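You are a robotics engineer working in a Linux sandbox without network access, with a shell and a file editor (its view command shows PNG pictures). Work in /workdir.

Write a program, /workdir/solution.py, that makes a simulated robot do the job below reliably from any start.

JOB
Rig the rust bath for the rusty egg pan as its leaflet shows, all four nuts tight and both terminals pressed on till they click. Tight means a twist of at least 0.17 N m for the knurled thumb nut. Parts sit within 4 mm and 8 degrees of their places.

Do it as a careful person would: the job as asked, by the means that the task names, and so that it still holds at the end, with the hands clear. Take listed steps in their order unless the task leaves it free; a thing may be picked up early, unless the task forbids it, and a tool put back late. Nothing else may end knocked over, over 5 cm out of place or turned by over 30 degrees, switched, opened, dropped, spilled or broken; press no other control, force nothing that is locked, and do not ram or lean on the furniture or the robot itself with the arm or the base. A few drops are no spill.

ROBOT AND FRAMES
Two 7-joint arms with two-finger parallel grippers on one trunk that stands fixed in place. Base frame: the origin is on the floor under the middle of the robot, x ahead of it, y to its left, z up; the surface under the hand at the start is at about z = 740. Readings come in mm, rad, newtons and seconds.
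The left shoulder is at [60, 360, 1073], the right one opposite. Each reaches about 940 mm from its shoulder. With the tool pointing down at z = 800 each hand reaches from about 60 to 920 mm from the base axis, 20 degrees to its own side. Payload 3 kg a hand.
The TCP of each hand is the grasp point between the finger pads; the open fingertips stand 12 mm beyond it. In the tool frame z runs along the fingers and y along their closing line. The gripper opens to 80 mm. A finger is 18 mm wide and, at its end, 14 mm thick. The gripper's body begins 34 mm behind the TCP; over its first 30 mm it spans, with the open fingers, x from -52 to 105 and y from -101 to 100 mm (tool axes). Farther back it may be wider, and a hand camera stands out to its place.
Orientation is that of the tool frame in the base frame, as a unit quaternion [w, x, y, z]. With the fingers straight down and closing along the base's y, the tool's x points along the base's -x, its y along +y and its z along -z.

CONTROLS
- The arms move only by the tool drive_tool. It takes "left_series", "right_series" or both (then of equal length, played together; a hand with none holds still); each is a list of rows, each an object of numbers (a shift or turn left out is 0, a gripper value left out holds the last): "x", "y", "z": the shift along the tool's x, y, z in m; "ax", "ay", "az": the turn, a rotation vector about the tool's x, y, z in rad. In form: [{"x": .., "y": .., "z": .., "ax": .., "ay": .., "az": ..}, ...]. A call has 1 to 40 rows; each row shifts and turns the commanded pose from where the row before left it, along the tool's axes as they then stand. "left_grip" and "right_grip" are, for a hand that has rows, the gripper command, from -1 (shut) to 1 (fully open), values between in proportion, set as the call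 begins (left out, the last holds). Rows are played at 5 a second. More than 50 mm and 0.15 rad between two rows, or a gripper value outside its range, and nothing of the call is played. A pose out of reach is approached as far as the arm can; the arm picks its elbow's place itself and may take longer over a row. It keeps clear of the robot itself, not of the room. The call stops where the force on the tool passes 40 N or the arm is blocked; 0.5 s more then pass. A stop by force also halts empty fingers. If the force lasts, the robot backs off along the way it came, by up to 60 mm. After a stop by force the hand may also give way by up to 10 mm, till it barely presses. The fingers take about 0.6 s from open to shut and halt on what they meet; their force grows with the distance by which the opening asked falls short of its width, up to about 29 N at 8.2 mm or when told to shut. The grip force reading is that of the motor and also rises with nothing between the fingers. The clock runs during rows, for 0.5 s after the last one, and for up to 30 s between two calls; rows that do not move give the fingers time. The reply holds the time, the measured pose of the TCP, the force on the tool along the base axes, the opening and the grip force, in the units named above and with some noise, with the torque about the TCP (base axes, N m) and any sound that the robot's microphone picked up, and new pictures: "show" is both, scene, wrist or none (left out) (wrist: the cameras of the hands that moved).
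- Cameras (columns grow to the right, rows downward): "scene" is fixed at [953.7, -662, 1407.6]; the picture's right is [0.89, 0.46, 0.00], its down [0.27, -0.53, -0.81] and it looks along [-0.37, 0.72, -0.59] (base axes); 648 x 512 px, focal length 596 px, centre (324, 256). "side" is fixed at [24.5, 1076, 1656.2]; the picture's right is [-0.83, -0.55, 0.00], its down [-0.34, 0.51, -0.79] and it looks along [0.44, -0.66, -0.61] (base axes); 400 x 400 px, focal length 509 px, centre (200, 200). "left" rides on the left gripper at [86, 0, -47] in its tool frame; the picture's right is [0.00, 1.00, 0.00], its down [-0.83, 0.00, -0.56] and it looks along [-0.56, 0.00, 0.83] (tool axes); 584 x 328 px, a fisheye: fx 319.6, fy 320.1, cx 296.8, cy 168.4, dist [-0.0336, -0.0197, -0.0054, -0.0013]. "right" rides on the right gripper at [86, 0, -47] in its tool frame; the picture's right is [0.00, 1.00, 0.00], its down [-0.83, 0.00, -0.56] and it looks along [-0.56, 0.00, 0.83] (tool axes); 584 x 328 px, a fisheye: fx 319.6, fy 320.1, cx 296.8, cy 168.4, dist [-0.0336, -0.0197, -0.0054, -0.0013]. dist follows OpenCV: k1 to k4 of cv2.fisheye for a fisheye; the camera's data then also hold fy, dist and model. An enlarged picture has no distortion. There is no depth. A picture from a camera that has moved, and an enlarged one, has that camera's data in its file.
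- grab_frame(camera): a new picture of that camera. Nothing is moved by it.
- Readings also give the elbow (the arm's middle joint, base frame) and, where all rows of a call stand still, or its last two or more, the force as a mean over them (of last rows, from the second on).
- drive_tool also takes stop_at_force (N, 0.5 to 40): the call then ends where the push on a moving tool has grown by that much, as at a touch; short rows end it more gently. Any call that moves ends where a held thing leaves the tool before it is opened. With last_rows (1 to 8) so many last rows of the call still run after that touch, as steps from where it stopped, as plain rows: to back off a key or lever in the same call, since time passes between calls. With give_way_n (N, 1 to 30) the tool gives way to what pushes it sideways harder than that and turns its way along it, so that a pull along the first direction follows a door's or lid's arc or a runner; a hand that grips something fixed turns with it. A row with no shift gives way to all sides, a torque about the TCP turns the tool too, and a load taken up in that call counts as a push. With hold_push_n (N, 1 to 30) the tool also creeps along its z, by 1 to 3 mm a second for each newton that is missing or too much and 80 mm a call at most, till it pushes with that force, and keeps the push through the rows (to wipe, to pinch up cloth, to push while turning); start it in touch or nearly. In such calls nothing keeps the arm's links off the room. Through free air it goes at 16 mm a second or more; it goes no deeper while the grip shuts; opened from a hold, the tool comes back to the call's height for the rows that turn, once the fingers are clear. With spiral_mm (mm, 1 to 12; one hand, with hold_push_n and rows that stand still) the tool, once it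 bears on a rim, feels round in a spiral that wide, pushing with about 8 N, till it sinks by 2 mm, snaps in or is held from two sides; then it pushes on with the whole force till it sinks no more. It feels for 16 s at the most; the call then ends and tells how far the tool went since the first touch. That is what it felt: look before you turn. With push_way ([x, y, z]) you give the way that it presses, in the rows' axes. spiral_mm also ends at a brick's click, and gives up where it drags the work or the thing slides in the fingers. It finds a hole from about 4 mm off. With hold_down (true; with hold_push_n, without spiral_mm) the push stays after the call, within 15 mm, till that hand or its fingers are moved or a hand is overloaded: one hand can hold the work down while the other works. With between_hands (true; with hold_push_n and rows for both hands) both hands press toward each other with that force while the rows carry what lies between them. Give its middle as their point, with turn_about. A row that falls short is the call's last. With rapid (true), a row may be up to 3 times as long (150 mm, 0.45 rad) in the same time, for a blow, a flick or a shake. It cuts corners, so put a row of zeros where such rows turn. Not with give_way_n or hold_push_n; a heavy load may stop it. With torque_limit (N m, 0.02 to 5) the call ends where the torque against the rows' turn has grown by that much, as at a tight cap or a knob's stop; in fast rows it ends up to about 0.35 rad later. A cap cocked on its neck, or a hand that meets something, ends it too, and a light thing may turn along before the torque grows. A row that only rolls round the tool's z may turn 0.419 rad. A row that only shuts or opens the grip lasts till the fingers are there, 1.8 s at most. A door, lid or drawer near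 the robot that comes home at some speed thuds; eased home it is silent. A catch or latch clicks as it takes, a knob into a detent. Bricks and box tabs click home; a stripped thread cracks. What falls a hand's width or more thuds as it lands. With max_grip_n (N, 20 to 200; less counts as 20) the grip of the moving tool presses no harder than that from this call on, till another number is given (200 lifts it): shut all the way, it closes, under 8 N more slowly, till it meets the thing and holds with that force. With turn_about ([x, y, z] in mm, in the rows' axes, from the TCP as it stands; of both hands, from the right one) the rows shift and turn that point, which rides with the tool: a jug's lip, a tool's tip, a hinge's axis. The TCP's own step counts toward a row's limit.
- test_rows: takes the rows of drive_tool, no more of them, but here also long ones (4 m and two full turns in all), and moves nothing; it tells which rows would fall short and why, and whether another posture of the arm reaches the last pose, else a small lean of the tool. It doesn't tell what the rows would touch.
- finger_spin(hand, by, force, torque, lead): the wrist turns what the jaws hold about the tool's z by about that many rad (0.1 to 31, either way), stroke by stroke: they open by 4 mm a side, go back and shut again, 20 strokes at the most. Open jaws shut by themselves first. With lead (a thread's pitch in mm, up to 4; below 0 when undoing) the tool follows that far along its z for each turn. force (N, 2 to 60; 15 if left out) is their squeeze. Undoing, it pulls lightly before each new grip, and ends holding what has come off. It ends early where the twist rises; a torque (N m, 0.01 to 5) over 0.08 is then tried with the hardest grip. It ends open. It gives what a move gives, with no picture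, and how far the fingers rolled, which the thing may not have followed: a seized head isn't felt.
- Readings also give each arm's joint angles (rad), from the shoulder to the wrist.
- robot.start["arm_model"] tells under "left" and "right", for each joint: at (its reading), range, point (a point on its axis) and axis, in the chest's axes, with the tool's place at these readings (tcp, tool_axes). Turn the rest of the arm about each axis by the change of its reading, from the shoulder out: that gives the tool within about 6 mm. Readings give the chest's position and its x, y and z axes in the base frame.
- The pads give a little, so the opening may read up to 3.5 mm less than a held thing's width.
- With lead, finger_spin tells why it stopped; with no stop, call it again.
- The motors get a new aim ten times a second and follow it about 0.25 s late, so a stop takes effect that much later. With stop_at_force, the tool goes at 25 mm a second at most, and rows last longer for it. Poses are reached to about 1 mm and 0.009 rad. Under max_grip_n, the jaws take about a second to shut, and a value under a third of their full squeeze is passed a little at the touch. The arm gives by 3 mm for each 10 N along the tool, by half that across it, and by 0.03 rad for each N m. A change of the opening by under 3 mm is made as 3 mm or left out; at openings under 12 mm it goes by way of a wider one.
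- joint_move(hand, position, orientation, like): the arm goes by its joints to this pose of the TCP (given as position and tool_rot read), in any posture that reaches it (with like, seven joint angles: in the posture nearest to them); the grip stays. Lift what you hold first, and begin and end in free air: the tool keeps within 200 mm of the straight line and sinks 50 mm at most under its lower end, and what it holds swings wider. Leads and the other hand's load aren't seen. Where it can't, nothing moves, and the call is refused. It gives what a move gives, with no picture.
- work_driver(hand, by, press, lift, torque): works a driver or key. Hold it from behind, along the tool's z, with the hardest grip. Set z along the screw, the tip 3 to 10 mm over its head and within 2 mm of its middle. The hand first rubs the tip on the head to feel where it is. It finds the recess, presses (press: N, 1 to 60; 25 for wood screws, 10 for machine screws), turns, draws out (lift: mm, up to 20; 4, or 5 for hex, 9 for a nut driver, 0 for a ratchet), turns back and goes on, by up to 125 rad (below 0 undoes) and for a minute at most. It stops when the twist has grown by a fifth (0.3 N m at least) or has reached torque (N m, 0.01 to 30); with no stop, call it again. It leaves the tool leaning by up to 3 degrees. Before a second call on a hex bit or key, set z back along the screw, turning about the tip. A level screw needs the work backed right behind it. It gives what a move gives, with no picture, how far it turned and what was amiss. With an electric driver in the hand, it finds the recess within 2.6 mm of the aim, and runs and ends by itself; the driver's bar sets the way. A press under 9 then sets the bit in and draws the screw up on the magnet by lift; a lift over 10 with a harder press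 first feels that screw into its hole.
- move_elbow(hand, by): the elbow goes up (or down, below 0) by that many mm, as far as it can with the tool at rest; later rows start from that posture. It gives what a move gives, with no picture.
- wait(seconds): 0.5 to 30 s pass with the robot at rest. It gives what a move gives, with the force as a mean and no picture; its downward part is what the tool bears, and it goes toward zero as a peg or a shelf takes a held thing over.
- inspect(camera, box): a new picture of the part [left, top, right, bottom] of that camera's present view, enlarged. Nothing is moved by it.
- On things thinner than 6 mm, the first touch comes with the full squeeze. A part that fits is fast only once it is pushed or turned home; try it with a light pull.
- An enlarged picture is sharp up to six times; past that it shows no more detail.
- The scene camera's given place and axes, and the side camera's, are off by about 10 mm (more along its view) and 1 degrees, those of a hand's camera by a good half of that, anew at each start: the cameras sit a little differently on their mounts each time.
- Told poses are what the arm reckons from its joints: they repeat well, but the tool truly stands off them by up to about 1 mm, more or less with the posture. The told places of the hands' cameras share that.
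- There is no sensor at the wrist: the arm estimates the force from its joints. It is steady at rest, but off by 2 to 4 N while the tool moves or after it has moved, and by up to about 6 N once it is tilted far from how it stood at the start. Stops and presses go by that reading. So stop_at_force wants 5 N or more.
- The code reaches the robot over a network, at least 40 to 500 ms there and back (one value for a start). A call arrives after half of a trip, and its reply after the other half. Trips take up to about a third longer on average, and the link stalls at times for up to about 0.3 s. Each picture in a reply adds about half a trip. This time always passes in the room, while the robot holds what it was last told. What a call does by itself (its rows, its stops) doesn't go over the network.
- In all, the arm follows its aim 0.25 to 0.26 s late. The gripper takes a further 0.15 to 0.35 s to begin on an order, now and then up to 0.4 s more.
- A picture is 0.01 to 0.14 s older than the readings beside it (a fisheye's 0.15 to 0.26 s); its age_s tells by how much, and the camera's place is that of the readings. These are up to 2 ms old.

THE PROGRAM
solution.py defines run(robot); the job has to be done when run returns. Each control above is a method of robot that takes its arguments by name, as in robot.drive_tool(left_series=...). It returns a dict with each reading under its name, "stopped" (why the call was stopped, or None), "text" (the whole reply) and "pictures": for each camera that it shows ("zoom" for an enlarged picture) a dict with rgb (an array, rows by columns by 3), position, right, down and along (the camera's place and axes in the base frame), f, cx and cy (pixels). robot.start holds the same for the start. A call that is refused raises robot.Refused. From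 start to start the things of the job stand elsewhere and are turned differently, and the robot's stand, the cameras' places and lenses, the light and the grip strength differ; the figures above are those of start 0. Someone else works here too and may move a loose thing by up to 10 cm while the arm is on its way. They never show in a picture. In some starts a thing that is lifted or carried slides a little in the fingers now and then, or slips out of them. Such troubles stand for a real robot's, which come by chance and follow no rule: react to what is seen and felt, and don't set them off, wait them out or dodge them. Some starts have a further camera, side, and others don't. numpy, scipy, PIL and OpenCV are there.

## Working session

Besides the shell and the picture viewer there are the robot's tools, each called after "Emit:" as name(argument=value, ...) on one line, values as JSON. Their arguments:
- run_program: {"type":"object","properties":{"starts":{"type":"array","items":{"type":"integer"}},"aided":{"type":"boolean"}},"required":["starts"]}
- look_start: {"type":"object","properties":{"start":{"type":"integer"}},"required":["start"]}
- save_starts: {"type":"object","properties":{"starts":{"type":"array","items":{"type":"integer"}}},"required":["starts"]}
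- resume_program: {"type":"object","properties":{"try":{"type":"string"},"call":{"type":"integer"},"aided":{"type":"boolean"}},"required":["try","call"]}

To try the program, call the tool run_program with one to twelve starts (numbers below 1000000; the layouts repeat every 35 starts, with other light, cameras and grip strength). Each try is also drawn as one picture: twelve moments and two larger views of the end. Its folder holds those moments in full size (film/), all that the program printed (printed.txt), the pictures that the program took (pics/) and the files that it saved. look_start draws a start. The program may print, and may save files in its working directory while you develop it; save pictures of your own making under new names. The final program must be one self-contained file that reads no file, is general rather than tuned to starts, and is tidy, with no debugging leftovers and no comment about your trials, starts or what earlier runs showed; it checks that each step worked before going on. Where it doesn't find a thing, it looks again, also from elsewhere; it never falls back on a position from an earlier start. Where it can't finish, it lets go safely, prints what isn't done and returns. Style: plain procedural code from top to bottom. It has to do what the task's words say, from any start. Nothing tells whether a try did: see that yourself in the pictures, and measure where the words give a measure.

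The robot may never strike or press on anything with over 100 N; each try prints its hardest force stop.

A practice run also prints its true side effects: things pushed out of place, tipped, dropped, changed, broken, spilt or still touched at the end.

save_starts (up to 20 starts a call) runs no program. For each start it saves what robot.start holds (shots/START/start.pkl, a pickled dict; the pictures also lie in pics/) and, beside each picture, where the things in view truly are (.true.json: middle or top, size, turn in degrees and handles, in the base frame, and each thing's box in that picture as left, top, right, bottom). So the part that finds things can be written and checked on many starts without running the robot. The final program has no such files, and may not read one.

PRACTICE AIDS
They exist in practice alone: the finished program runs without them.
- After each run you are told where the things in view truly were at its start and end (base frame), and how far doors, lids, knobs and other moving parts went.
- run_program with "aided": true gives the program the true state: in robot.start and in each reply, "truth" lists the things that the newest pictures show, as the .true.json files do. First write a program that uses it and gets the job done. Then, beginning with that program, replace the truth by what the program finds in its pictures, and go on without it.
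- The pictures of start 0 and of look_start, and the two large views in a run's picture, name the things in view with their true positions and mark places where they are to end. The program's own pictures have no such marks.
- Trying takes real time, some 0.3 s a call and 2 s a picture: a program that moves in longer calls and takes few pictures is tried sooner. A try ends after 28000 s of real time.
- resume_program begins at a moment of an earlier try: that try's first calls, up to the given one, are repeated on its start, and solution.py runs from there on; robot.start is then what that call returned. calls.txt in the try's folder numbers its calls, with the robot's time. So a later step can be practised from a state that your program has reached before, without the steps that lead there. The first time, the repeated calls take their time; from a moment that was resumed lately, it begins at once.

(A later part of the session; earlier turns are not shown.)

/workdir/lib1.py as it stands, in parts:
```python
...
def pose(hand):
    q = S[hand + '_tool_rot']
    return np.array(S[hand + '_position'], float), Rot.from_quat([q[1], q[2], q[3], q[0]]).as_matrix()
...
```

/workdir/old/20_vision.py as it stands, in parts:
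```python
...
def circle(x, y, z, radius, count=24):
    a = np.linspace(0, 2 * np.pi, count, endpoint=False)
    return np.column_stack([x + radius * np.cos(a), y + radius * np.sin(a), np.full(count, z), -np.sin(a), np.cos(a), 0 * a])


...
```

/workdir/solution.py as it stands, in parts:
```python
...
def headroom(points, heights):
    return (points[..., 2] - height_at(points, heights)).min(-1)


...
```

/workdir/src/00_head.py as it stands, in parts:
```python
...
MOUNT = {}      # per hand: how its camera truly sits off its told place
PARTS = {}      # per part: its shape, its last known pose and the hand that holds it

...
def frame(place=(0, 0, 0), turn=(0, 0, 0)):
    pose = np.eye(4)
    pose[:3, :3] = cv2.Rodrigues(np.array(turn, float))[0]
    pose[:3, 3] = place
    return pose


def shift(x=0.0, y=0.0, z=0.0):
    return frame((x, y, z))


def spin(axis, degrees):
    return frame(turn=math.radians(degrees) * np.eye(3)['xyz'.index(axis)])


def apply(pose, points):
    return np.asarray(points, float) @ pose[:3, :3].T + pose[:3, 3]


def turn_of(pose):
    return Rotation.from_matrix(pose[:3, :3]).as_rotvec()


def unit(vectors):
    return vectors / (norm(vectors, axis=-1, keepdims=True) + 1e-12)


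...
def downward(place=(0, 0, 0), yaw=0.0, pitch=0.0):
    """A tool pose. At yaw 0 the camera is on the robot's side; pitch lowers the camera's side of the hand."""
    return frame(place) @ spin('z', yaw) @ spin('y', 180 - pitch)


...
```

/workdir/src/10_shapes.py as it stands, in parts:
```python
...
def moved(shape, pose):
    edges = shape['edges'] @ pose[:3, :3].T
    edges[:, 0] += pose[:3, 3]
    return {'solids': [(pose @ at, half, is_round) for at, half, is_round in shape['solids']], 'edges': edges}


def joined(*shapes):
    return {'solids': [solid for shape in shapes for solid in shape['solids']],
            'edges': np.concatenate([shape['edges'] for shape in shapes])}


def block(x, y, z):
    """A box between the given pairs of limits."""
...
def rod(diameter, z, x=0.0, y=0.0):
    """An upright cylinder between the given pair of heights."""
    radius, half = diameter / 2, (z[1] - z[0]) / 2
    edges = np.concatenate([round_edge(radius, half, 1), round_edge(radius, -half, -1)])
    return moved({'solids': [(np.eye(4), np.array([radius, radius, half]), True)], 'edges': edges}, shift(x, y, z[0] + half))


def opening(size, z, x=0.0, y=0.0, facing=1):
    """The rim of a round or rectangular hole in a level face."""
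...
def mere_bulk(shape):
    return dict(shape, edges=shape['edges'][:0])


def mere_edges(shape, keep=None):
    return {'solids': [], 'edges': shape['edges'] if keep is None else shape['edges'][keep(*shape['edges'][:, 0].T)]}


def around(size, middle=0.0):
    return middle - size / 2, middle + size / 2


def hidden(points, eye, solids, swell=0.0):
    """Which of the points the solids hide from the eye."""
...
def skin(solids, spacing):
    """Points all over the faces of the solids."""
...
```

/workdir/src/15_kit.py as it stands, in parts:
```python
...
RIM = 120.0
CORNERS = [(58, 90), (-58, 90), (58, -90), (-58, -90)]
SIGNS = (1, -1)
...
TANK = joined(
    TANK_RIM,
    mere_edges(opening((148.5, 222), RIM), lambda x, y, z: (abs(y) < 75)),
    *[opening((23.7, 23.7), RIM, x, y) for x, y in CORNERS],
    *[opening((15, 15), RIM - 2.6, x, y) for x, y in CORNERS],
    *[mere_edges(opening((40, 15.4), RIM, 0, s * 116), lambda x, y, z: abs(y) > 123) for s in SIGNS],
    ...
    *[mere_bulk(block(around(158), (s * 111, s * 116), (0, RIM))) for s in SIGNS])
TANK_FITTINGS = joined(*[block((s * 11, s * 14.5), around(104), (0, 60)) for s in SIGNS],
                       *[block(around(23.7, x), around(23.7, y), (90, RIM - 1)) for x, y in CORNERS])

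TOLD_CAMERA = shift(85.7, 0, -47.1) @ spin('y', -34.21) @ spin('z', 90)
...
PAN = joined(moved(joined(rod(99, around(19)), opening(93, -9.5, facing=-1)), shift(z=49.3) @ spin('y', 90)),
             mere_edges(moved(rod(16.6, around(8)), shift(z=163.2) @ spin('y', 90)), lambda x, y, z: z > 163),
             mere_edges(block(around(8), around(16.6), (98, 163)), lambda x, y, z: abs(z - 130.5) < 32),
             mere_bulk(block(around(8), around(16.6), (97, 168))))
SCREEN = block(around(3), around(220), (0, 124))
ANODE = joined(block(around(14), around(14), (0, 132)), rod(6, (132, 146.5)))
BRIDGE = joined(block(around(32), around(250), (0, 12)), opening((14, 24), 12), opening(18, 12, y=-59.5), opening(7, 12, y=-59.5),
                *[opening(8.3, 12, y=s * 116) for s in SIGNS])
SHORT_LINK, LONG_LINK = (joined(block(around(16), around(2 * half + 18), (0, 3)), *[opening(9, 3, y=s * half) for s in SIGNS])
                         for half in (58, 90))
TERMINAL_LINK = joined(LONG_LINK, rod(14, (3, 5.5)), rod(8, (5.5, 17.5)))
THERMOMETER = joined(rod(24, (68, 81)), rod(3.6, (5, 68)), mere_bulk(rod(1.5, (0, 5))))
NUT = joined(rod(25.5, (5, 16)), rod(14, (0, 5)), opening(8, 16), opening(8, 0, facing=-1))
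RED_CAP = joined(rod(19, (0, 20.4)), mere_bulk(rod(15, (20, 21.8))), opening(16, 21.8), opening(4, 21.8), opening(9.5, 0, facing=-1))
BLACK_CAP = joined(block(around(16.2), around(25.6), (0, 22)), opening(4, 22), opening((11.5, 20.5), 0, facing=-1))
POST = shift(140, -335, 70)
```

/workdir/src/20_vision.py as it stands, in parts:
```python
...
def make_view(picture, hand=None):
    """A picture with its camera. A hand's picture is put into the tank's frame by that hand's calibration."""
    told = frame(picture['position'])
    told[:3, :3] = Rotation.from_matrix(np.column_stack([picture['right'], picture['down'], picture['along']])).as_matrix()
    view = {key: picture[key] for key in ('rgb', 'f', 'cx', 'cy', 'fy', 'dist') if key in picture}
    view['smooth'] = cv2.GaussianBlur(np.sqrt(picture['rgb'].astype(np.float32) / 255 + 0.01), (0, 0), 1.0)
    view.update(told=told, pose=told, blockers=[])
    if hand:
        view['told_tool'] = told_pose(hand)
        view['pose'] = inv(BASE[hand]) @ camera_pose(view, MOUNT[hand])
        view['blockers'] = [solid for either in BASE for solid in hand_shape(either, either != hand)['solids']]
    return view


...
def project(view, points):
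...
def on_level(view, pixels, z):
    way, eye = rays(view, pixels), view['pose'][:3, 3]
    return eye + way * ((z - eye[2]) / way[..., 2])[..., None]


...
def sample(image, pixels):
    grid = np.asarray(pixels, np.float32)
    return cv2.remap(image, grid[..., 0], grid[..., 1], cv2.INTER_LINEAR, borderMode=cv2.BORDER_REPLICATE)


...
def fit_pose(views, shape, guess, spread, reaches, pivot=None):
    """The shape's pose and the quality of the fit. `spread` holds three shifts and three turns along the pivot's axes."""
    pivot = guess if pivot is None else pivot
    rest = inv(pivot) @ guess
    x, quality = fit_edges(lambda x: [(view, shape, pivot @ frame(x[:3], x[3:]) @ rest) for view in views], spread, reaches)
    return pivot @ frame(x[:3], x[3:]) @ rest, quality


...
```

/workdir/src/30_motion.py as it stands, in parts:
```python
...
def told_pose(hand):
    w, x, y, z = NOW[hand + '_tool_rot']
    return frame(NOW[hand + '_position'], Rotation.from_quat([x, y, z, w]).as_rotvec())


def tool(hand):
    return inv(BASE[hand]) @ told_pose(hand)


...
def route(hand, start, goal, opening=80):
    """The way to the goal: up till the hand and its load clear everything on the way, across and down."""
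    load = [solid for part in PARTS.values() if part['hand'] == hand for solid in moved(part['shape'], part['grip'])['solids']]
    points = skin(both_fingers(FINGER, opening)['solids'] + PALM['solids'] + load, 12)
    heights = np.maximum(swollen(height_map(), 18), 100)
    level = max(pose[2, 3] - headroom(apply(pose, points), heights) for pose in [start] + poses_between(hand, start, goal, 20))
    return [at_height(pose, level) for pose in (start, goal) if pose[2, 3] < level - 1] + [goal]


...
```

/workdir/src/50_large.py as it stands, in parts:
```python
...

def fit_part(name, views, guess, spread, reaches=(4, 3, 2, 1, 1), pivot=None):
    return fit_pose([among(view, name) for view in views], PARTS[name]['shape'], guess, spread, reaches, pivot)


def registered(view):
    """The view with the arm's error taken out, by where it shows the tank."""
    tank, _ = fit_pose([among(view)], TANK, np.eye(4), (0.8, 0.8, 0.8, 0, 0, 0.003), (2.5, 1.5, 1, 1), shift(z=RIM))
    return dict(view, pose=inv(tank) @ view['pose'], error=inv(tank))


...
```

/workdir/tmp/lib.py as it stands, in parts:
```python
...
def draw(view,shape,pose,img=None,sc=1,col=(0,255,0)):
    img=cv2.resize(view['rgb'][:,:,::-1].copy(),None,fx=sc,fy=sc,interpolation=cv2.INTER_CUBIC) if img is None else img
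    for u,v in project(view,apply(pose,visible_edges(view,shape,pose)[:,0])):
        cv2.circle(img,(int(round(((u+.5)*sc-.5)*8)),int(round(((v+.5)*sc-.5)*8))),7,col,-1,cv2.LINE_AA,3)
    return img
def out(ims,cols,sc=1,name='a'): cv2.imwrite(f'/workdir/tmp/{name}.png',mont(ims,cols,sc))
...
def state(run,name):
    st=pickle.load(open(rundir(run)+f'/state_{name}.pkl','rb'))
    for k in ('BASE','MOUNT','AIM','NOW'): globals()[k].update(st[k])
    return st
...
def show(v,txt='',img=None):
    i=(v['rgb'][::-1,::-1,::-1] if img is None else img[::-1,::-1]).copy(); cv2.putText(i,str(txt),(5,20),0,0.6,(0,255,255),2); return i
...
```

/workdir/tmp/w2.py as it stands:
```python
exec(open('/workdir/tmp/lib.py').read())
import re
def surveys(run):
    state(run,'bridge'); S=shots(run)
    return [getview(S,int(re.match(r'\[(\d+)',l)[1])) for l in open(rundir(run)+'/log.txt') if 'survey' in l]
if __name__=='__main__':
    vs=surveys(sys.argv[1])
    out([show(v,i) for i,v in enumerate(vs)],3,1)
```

View /workdir/tmp/a.png

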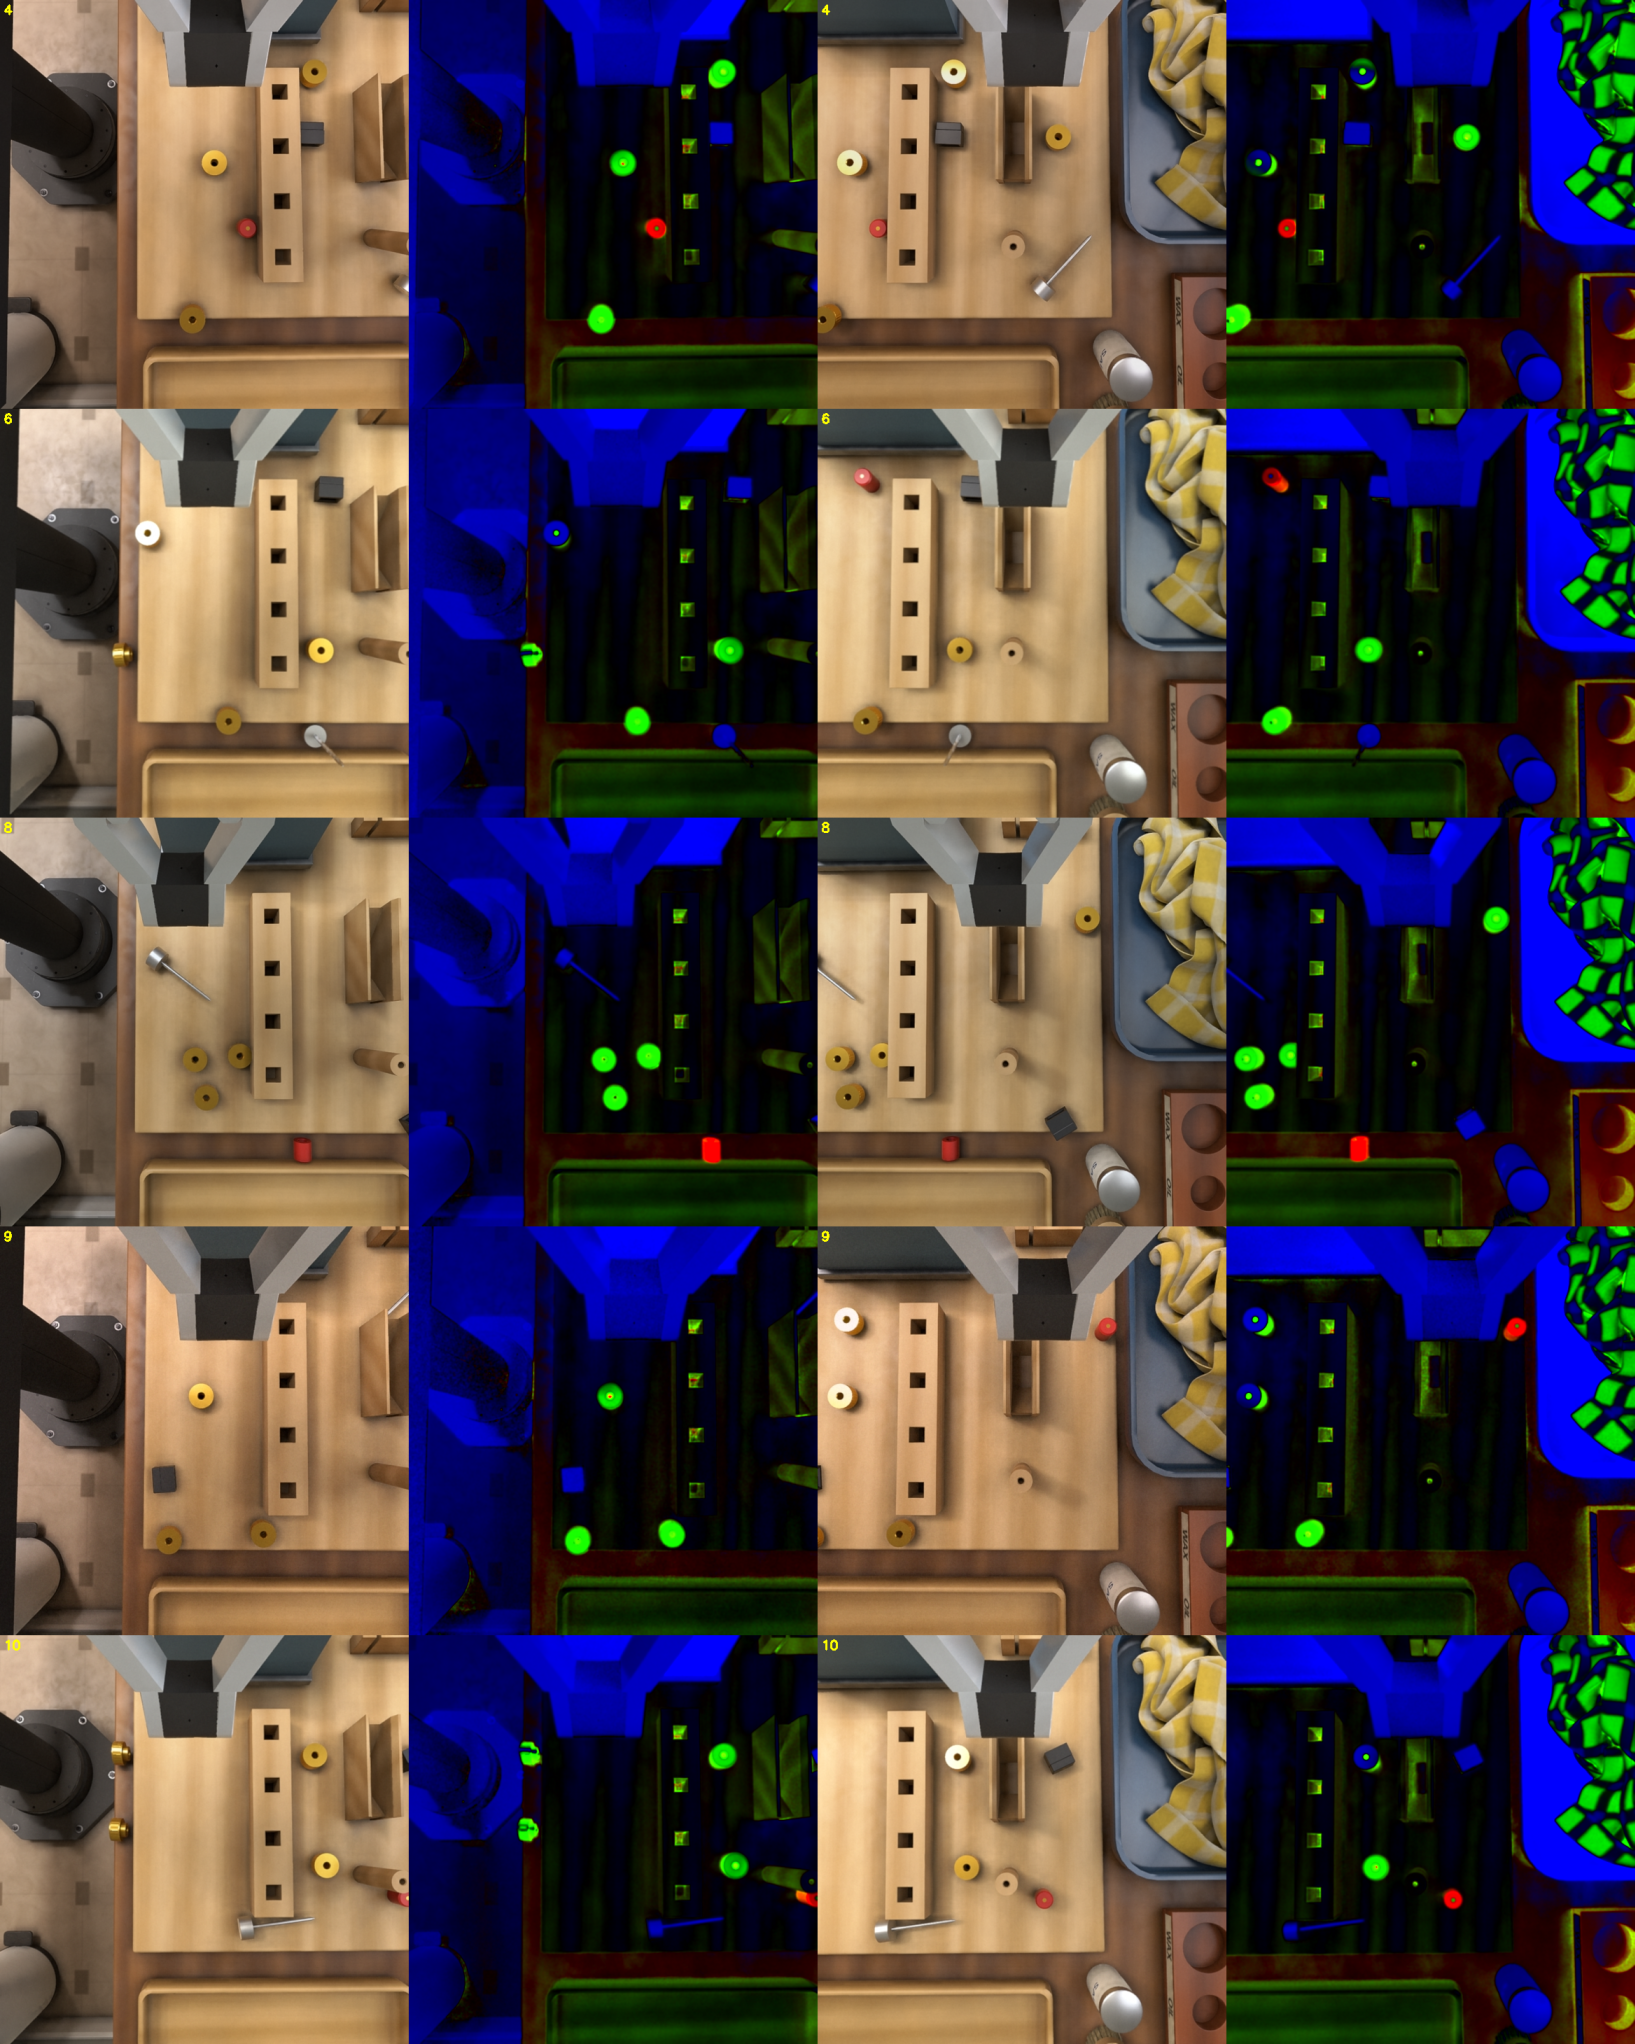

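```bash
cd /workdir
python3 - <<'E'
p='/workdir/src/15_kit.py'; s=open(p).read()
s=s.replace('''TANK_FITTINGS = joined(*[block((s * 11, s * 14.5), around(104), (0, 60)) for s in SIGNS],
                       *[block(around(23.7, x), around(23.7, y), (90, RIM - 1)) for x, y in CORNERS])
''','''TANK_FITTINGS = joined(block(around(166), around(242), (0, 6)), *[block((s * 11, s * 14.5), around(104), (0, 60)) for s in SIGNS],
                       *[block(around(23.7, x), around(23.7, y), (90, RIM - 3.5)) for x, y in CORNERS])
''')
s=s.replace("opening((11.5, 20.5), 0, facing=-1))","opening((11.5, 20.5), 0, facing=-1),\n                   mere_edges(block(around(16.2), around(25.6), (0, 14)), lambda x, y, z: z > 13.9))")
open(p,'w').write(s)
E
cat > src/25_world.py <<'E'
# ---------------------------------------------------------------- what stands on the table

TABLE = -12.0
TABLE_EDGE = -140
MAP_CORNER = np.array([-500, -800])
BOARD = block((-115, 244), (-412, 412), (TABLE, 0))
RACKS = joined(
    block((15, 55), (-374.5, -160), (0, 30)),
    block((123, 157), (-275, -175), (0, 50)),
    *[mere_bulk(block((133, 222), (s * 68, s * 85), (0, 28))) for s in SIGNS],
    *[mere_bulk(block((-102, 148), around(6, 275 + s * 40), (0, 14))) for s in SIGNS],
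    moved(joined(rod(20, (-70, 0)), opening(6, 0)), POST),
    mere_bulk(TANK_FITTINGS))
CLUTTER = joined(
    block((-108, 188), (-790, -443), (TABLE, 12)),
    rod(42, (TABLE, 75), 240, -446),
    block((195, 490), (-790, -470), (TABLE, 130)),
    block((254, 490), (-470, -45), (TABLE, 50)),
    block((-110, 490), (437, 790), (TABLE, 40)),
    block((235, 490), (445, 790), (TABLE, 90)),
    *[block((280 + 20 * k, 490), (-10, 420), (TABLE, 40 + 40 * k)) for k in range(8)])
SHELVES = [shift(35, y, 30) for y in (-267.5, -322.5, -212.5)]


def lay_out_kit():
    """Lists the parts in the leaflet's order.

    A part waits at `pose`, belongs at `seat`, which `base` carries, and comes clear of it `entry` mm higher up.
    It is seated in the grip `hold`, `width` wide. If it lies so that this grip is not to be had, it is taken
    at one of its `pinches` (middle, axis, width) and set upright at its `stand`. `turns` counts its like sides.
    """
    def add(name, shape, seat, pose=None, **facts):
        PARTS[name] = dict(shape=shape, seat=seat, pose=pose, hand=None, done=False, base=None, small=pose is None,
                           taker='right', stand=pose, turns=1, pinches=[], sure=pose is not None)
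        PARTS[name].update(facts)

    for name, shape in (('tank', TANK), ('racks', RACKS), ('clutter', mere_bulk(CLUTTER))):
        add(name, shape, np.eye(4), np.eye(4), done=True)
    add('pan', PAN, shift(z=17), shift(140, -225, 3), colour='rust', entry=58, hold=downward((0, 0, 164)), width=16.6)
    for k, (x, seat) in enumerate(((148, -33), (203, 33)), 1):
        add(f'screen {k}', SCREEN, shift(seat, 0, 14), shift(x), colour='grey', entry=114, taker='left', turns=2,
            hold=downward((0, 45, 118), -90), width=3)
    for k, (x, y) in enumerate(CORNERS, 1):
        add(f'anode {k}', ANODE, shift(x, y, 14), shift(35, -130 - 55 * k), colour='grey', entry=114, turns=4,
            hold=downward((0, 0, 126)), width=14)
    add('bridge', BRIDGE, shift(z=RIM), shift(127, 275, 14), colour='rust', entry=76, taker='left',
        hold=downward((0, -45, 16), -90), width=32)
    add('thermometer', THERMOMETER, shift(0, -59.5, 64), colour='grey', entry=74, base='bridge', turns=36, stand=POST @ shift(z=-68),
        hold=downward((0, 0, 82.5)), width=24, pinches=[(74.5, 'y', 24), (15, 'y', 3.6), (50, 'y', 3.6)])
    link = dict(colour='rust', entry=21, taker='left', turns=2, hold=downward((0, 24, 7.5), -90, 15), width=16)
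    for k, (x, y) in enumerate(((-80, 90), (-32, -90)), 1):
        add(f'short link {k}', SHORT_LINK, shift(0, y, 146) @ spin('z', 90), shift(x, 275, 14), **link)
    add('long link', LONG_LINK, shift(58, 0, 149), shift(16, 275, 14), **link)
    add('terminal link', TERMINAL_LINK, shift(-58, 0, 149), shift(64, 275, 14), **link)
    for k, (x, y) in enumerate(CORNERS, 1):
        add(f'nut {k}', NUT, shift(x, y, 152), colour='brass', entry=14, base=f'anode {k}', turns=36, stand=POST,
            hold=downward((0, 0, 16)), width=25.5, pinches=[(10.5, 'y', 25.5), (8, 'z', 16)])
    add('black cap', BLACK_CAP, shift(z=174), colour='black', entry=21, base='pan', turns=2, stand=POST,
        hold=downward((0, 0, 18), 90), width=16.2, pinches=[(12, 'x', 16.2), (12, 'y', 25.6), (11, 'z', 22)])
    add('red cap', RED_CAP, shift(-58, 0, 154.5), colour='red', entry=18, base='terminal link', turns=36, stand=POST,
        hold=downward((0, 0, 18)), width=19, pinches=[(12, 'y', 19), (11, 'z', 22)])


def pose_of(name):
    part = PARTS[name]
    return tool(part['hand']) @ part['grip'] if part['hand'] else part['pose']


def solids_of(names):
    return [solid for name in names if pose_of(name) is not None for solid in moved(PARTS[name]['shape'], pose_of(name))['solids']]


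def among(view, *left_out):
    """The view with all that may hide the named parts."""
    return dict(view, blockers=view['blockers'] + solids_of(name for name in PARTS if name not in left_out))


def height_map(*left_out):
    """How high things stand, mm by mm, without the named parts and those in the hands."""
    lying = solids_of(name for name, part in PARTS.items() if name not in left_out and not part['hand'])
    heights = np.full((1600, 1000), TABLE, np.float32)
    heights[:, :TABLE_EDGE - 5 - MAP_CORNER[0]] = -100
    for points in sorted((skin([solid], solid[1].max() / 3) for solid in BOARD['solids'] + lying), key=lambda points: points[:, 2].max()):
        cv2.fillConvexPoly(heights, cv2.convexHull(np.rint(points[:, :2] - MAP_CORNER).astype(np.int32)), float(points[:, 2].max()))
    return heights


def swollen(heights, margin):
    return cv2.dilate(heights, cv2.getStructuringElement(cv2.MORPH_ELLIPSE, (2 * margin + 1,) * 2))


def over(points, heights):
    """How high each point is over the map."""
    cells = np.clip(np.rint(points[..., :2] - MAP_CORNER).astype(int), 0, np.array(heights.shape[::-1]) - 1)
    return points[..., 2] - heights[cells[..., 1], cells[..., 0]]
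E
cat > src/45_finding.py <<'E'
# ---------------------------------------------------------------- finding the parts

def ramp(values, low, high):
    return np.clip((values - low) / (high - low), 0, 1)


def colour_of(view, colour):
    """How much each pixel has that colour, judged against the colour of the board."""
    red, green, blue = np.moveaxis(2 * np.log(view['smooth']) - view['tint'], 2, 0)
    glare = ramp(view['smooth'][..., :2].min(2), 0.975, 0.995)
    grey = ramp(blue - red, 0.2, 0.4)
    if colour == 'brass':
        return np.maximum(ramp(green - blue, 0.2, 0.5) * ramp(red - green, 0.5, 0.3), glare)
    if colour == 'red':
        return ramp(red - green, 0.3, 0.55) * ramp(2 * green - red - blue, -0.35, -0.6)
    if colour == 'rust':
        return ramp(red - green, 0.2, 0.35)
    return grey * ramp(green, -0.25, -0.5) if colour == 'black' else grey


def open_ground(view, *left_out):
    """Which pixels show the table or the board, as far as is known."""
    size = view['rgb'].shape[0]
    pixels = np.stack(np.meshgrid(*[np.arange(1.5, size, 4)] * 2), -1)
    points = on_level(view, pixels, -2).reshape(-1, 3)
    free = ~hidden(points, view['pose'][:3, 3], among(view, *left_out)['blockers'], 2) & (points[:, 0] > TABLE_EDGE)
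    return cv2.resize(free.reshape(pixels.shape[:2]).astype(np.float32), (size, size))


def loose_parts():
    return [name for name, part in PARTS.items() if part['small'] and not part['done'] and not part['hand']]


def cue_for(view, name):
    """Where the view may show the part: by its colour, and in doubt before other things."""
    return np.minimum(colour_of(view, PARTS[name]['colour']), 0.6 + 0.4 * open_ground(view, name, *loose_parts()))


def heart_of(name):
    """The middle of the part's thickest piece, in its own frame."""
    return max(PARTS[name]['shape']['solids'], key=lambda solid: solid[1].prod())[0][:3, 3]


def likeness(name, views):
    """Gives a function that tells for many poses of the part how well each fills the views' cues and rests on something."""
    solids = PARTS[name]['shape']['solids']
    points = skin([(at, np.maximum(half - 1, 0.2), is_round) for at, half, is_round in solids], 4)
    points = points[np.random.default_rng(0).permutation(len(points))[:160]]
    ground = height_map(name, *loose_parts())

    def score(poses):
        placed = placed_at(poses, points)
        gap = over(placed, ground)
        filled = np.mean([sample(view['cue'], project(view, placed)).mean(1) for view in views], axis=0)
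        return filled - 0.02 * np.clip(gap.min(1) - 2.5, 0, 10) - 0.5 * ramp(-gap, 0, 4).mean(1)
    return score


def resting_poses(name, place):
    """The part on each of its sides and turned every way, with its heart over the place."""
    solids = PARTS[name]['shape']['solids']
    sides = [spin('x', 90), np.eye(4), spin('x', 180)] + [spin('y', 90)] * (PARTS[name]['turns'] < 4) + [spin('x', 50), spin('x', 130)]
    floor = place[2] - over(place, height_map(name, *loose_parts()))
    groups = []
    for side in sides:
        side = side @ frame(-heart_of(name))
        lift = floor - apply(side, skin(solids, 4))[:, 2].min()
        groups.append(np.array([shift(*place[:2], lift) @ spin('z', yaw) @ side for yaw in range(0, 360, 3)]))
    return groups


def climb(score, seeds, heart):
    """Improves each seed pose by random steps about its heart."""
    random = np.random.default_rng(0)
    for size in np.geomspace(4, 0.4, 14):
        steps = random.normal(size=(40, 6)) * random.uniform(0.2, 1, (40, 1)) * size * [1, 1, 1, 0.05, 0.05, 0.05]
        steps = np.array([np.eye(4)] + [frame(heart) @ frame(step[:3], step[3:]) @ frame(-heart) for step in steps])
        tries = seeds[:, None] @ steps
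        seeds = tries[np.arange(len(seeds)), score(tries.reshape(-1, 4, 4)).reshape(len(seeds), -1).argmax(1)]
    return seeds


def dot_agreement(name, views, pose):
    """A cap has a brass dot on its top and none below: above zero where the views bear this pose out."""
    total = 0.0
    for view, (z, sign) in itertools.product(views if 'cap' in name else [], ((22, 1), (0, -1))):
        middle, eye = apply(pose, [[0, 0, z]]), view['pose'][:3, 3]
        if sign * unit(eye - middle[0]) @ pose[:3, 2] > 0.25 and not hidden(middle, eye, among(view, name)['blockers'])[0]:
            spot = apply(pose, [[x, y, z] for x in range(-2, 3) for y in range(-2, 3)])
            total += sign * (np.sort(sample(colour_of(view, 'brass'), project(view, spot)[None]))[0, -4:].mean() - 0.3)
    return total


def search_pose(name, views, place):
    """The part's likeliest pose about the place, how well it fills its colour and how well its edges fit."""
    cued = [dict(view, cue=cue_for(view, name)) for view in views]
    score = likeness(name, cued)
    seeds = []
    for poses in resting_poses(name, place):
        scores = score(poses).reshape(4, -1)
        seeds += [quarter[best] for quarter, best in zip(poses.reshape(4, -1, 4, 4), scores.argmax(1))]
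    seeds = climb(score, np.array(seeds), heart_of(name))
    distinct = []
    for seed in seeds[np.argsort(-score(seeds))]:
        if all(seed[:3, 2] @ other[:3, 2] < 0.96 for other in distinct):
            distinct.append(seed)
    fits = [fit_part(name, views, seed, (1.5, 1.5, 1.5, 0.1, 0.1, 0.1), (3, 2, 1.5, 1, 1), seed @ frame(heart_of(name))) for seed in distinct[:6]]
    fits = [(pose, score(pose[None])[0], quality) for pose, quality in fits]
    return max(fits, key=lambda fit: fit[1] + fit[2] + 0.3 * dot_agreement(name, views, fit[0]))


def blobs(view, name):
    """The places on the open ground that have the part's colour."""
    scale = view['f'] / view['pose'][2, 3]
    cue = colour_of(view, PARTS[name]['colour']) * open_ground(view, name, *loose_parts())
    cue = cv2.GaussianBlur(cue, (0, 0), 5 * scale)
    found = []
    while cue.max() > 0.4 and len(found) < 8:
        pixel = cv2.minMaxLoc(cue)[3]
        cv2.circle(cue, pixel, int(22 * scale), 0, -1)
        found.append(on_level(view, pixel, 6))
    return found


def fit_part(name, views, guess, spread, reaches=(4, 3, 2, 1, 1), pivot=None):
    return fit_pose([among(view, name) for view in views], PARTS[name]['shape'], guess, spread, reaches, pivot)
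E
python3 - <<'E'
p='/workdir/src/00_head.py'; s=open(p).read()
s=s.replace('''def turn_of(pose):''','''def placed_at(poses, points):
    return points @ poses[:, :3, :3].transpose(0, 2, 1) + poses[:, None, :3, 3]


def turn_of(pose):''')
s=s.replace("PARTS = {} ","TINT = {}       # per hand: the board's colour in its camera\nPARTS = {} ")
open(p,'w').write(s)
p='/workdir/src/20_vision.py'; s=open(p).read()
s=s.replace("        view['told_tool'] = told_pose(hand)\n","        view.update(told_tool=told_pose(hand), tint=TINT.get(hand))\n")
open(p,'w').write(s)
p='/workdir/src/30_motion.py'; s=open(p).read()
s=s.replace("np.maximum(swollen(height_map(), 18), 100)","np.maximum(swollen(height_map(), 18), 85) + 18").replace("headroom(apply(pose, points), heights)","over(apply(pose, points), heights).min()")
open(p,'w').write(s)
p='/workdir/src/50_large.py'; s=open(p).read()
a=s.index("def fit_part"); b=s.index("def registered")
s=s[:a]+s[b:]
open(p,'w').write(s)
E
cat > tmp/w5.py <<'E'
exec(open('/workdir/tmp/w2.py').read().split("if __name__")[0])
def world(run,stage):
    st=state(run,stage); lay_out_kit()
    for n,p in st['PARTS'].items():
        if n in PARTS: PARTS[n].update(pose=p['pose'],done=p.get('seated',p.get('done')))
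TINT.update(left=np.array([-.27,-.53,-.89]),right=np.array([-.31,-.53,-.89]))
ims=[]
for s in sys.argv[1:]:
    run=f'015_start{s}'; vs=surveys(run); world(run,'bridge')
    for v in vs[:4]:
        img=v['rgb'][:,:,::-1].copy()
        for name,col in (('nut 1',(255,0,0)),('red cap',(0,255,0)),('black cap',(0,255,255)),('thermometer',(0,0,255))):
            for b in blobs(v,name):
                t=time.time(); T,sc,q=search_pose(name,[v],b)
                print(s,name,np.round(b[:2]),f'{sc:.2f} {q:.2f}',np.round(apply(T,heart_of(name)),1),np.round(T[:3,2],2),f'{time.time()-t:.1f}s')
                if sc>.6: draw(v,PARTS[name]['shape'],T,img,1,col)
        ims.append(show(v,s,img))
out(ims,4,.75)
E
python3 tmp/w5.py 4 6 7
```

```text
4 nut 1 [ -56. -417.] 0.99 0.34 [ -55.5 -420.     2.5] [-0.07  1.    0.02] 0.6s
4 nut 1 [  76. -160.] 0.99 0.31 [  76.8 -158.1   11.8] [-0.6   0.49 -0.63] 0.6s
4 nut 1 [ -30. -252.] 0.97 0.48 [ -30.9 -253.9   11.9] [0.09 0.73 0.67] 0.6s
4 red cap [   2. -322.] 0.96 0.61 [   2.4 -322.2   11.2] [-0.08  0.03  1.  ] 0.7s
4 black cap [  76. -222.] 0.95 0.49 [  73.  -223.2   13.9] [0.03 0.97 0.22] 0.6s
4 thermometer [  76. -222.] 0.94 0.25 [  75.3 -221.8    6.8] [ 0.23  0.13 -0.96] 0.6s
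4 thermometer [ 173. -386.] 0.77 0.00 [ 185.3 -387.2    8.6] [ 0.05 -0.26 -0.97] 0.5s
4 nut 1 [ -54. -413.] 0.98 0.69 [ -55.9 -414.9   10.3] [-0.06 -0.06  1.  ] 0.6s
4 nut 1 [ 183. -228.] 0.98 0.42 [ 185.8 -226.6   12.7] [0.31 0.58 0.75] 0.6s
4 nut 1 [ -67. -429.] 0.96 0.29 [ -61.2 -417.7    5.3] [-0.95  0.26  0.18] 0.6s
4 nut 1 [ -22. -257.] 0.38 0.29 [ -25.6 -259.4   13.2] [ 0.14 -0.96 -0.25] 0.6s
4 red cap [  -6. -322.] 0.80 0.59 [  -3.  -322.5   10.7] [0.4  0.08 0.91] 0.7s
4 black cap [  73. -221.] 0.84 0.58 [  70.3 -225.5   13.7] [-0.19  0.27 -0.95] 0.6s
4 thermometer [  71. -221.] 0.96 0.22 [  70.2 -221.     7.3] [-0.23  0.18 -0.95] 0.6s
4 thermometer [ 170. -387.] 0.76 0.60 [ 168.7 -385.9   11.6] [-0.7  -0.71  0.11] 0.6s
4 thermometer [  71. -160.] 0.65 0.11 [  74.5 -163.5    9.6] [-0.23  0.4  -0.89] 0.6s
4 thermometer [ -32. -245.] 0.58 0.20 [ -29.6 -245.3    9.5] [-0.46  0.13 -0.88] 0.6s
4 nut 1 [ 186. -229.] 1.00 0.46 [ 186.1 -234.9    7.3] [ 0.04 -0.16 -0.99] 0.6s
4 nut 1 [  76. -155.] 0.97 0.38 [  75.3 -159.4   11.4] [-0.11 -0.53  0.84] 0.6s
4 nut 1 [  67. -173.] 0.99 0.35 [  75.5 -157.4   11.6] [ 0.68 -0.28  0.68] 0.6s
4 black cap [  71. -229.] 0.99 0.71 [  73.5 -233.3   12.1] [0.2  0.02 0.98] 0.7s
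4 thermometer [  71. -229.] 0.96 0.44 [  70.4 -228.3   11. ] [-0.32 -0.48 -0.82] 0.6s
4 black cap [  80. -231.] 0.95 0.24 [  76.2 -234.1   13.4] [ 0.52  0.14 -0.84] 0.6s
4 thermometer [  80. -231.] 0.84 0.26 [  79.7 -234.    10.2] [ 0.49 -0.12 -0.86] 0.6s
6 nut 1 [ -15. -416.] 1.00 0.39 [ -14.7 -417.1    2.8] [-0.06  0.43 -0.9 ] 0.6s
6 nut 1 [  83. -338.] 0.99 0.27 [  81.7 -338.    12.8] [0.21 0.73 0.65] 0.6s
6 nut 1 [-130. -349.] 0.85 0.71 [-133.4 -345.1    0.7] [-1.   -0.09  0.02] 0.6s
6 nut 1 [-104. -206.] 0.84 0.41 [-103.6 -211.6   12.1] [ 0.94 -0.26  0.2 ] 0.6s
6 black cap [  99. -159.] 0.84 0.43 [  96.9 -161.6   12.4] [ 0.31  0.18 -0.93] 0.7s
6 thermometer [  99. -159.] 0.95 0.21 [  96.7 -159.6    9.4] [ 0.29  0.28 -0.91] 0.6s
6 thermometer [  79. -429.] 0.88 0.40 [  79.2 -432.2    2.5] [ 0.32 -0.43 -0.85] 0.6s
6 thermometer [-111. -208.] 0.73 0.42 [-103.8 -211.8   11.9] [-0.59 -0.47 -0.65] 0.6s
6 nut 1 [  81. -339.] 1.00 0.84 [  81.6 -338.3   11.1] [0.13 0.13 0.98] 0.6s
6 nut 1 [ -16. -414.] 0.99 0.38 [ -16.7 -414.     9.1] [-0.71  0.36 -0.61] 0.6s
6 red cap [ -21. -155.] 0.68 0.62 [ -21.1 -154.5   11. ] [-0.12  0.11 -0.99] 0.7s
6 black cap [  87. -152.] 0.60 0.41 [  92.1 -161.8   13.7] [0.05 0.93 0.38] 0.7s
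6 thermometer [  82. -429.] 0.89 0.71 [  80.1 -433.8    0.4] [-0.16 -0.33 -0.93] 0.6s
6 thermometer [  86. -159.] 0.69 0.72 [  93.3 -165.4   13.6] [-0.06 -0.92 -0.39] 0.6s
6 black cap [  93. -166.] 0.87 0.65 [  96.8 -162.1   15.7] [ 0.05  0.91 -0.41] 0.6s
6 thermometer [  93. -166.] 0.96 0.18 [  94.8 -164.5    8.9] [-0.24 -0.26 -0.94] 0.6s
6 thermometer [341. -20.] 0.85 0.27 [346.3 -21.8  -1.7] [-0.24 -0.03 -0.97] 0.6s
6 thermometer [360. -18.] 0.84 0.24 [347.7 -21.8  -4.9] [ 0.11 -0.01 -0.99] 0.6s
6 thermometer [380. -17.] 0.80 0.22 [384.2 -21.3  64.3] [ 0.43 -0.08  0.9 ] 0.6s
6 thermometer [399. -17.] 0.82 0.30 [404.6 -22.   40.7] [ 0.7  -0.12  0.7 ] 0.6s
6 nut 1 [-102. -215.] 0.99 0.37 [-102.6 -212.9   11.8] [0.01 0.47 0.88] 0.6s
6 black cap [ 109. -173.] 0.58 0.23 [ 112.1 -164.3   15.9] [-0.29  0.39  0.87] 0.7s
6 thermometer [ 109. -173.] 0.80 0.14 [ 101.3 -161.9   13.3] [-0.89 -0.07 -0.45] 0.6s
7 nut 1 [  74. -416.] 1.00 0.49 [  73.7 -414.8   10.7] [-0.18  0.15  0.97] 0.6s
7 nut 1 [  92. -293.] 0.99 0.35 [  91.7 -292.3   12.3] [ 0.79 -0.31  0.53] 0.6s
7 red cap [ 185. -281.] 0.84 0.00 [ 193.1 -280.8    9.5] [0.99 0.   0.13] 0.6s
7 thermometer [ -89. -379.] 0.66 0.63 [ -88.8 -376.2   10.3] [-0.45  0.89  0.03] 0.6s
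7 nut 1 [  74. -417.] 1.00 0.39 [  71.8 -417.8    8. ] [ 0.41  0.4  -0.82] 0.6s
7 nut 1 [  91. -294.] 0.97 0.32 [  91.4 -293.4   12.5] [-0.75 -0.59  0.29] 0.6s
7 nut 1 [ 219. -161.] 0.91 0.31 [ 213.7 -163.4   13.1] [-0.88  0.3   0.38] 0.6s
7 red cap [ 184. -281.] 0.97 0.78 [ 183.5 -281.3   10.3] [-0.07 -0.03  1.  ] 0.7s
7 black cap [ 194. -367.] 0.90 0.34 [ 194.7 -364.6   13.2] [ 0.69 -0.7   0.21] 0.6s
7 thermometer [ 194. -367.] 0.97 0.29 [ 194.2 -367.2    7.2] [ 0.1  -0.2  -0.97] 0.6s
7 thermometer [ -70. -427.] 0.61 0.22 [ -69.1 -422.7    3. ] [ 0.47 -0.25 -0.85] 0.5s
7 nut 1 [ 216. -164.] 0.99 0.54 [ 215.3 -162.9   10.1] [-0.03  0.2   0.98] 0.6s
7 nut 1 [-126.   51.] 0.96 0.42 [-129.5   55.     0.1] [-0.8   0.58  0.12] 0.6s
```

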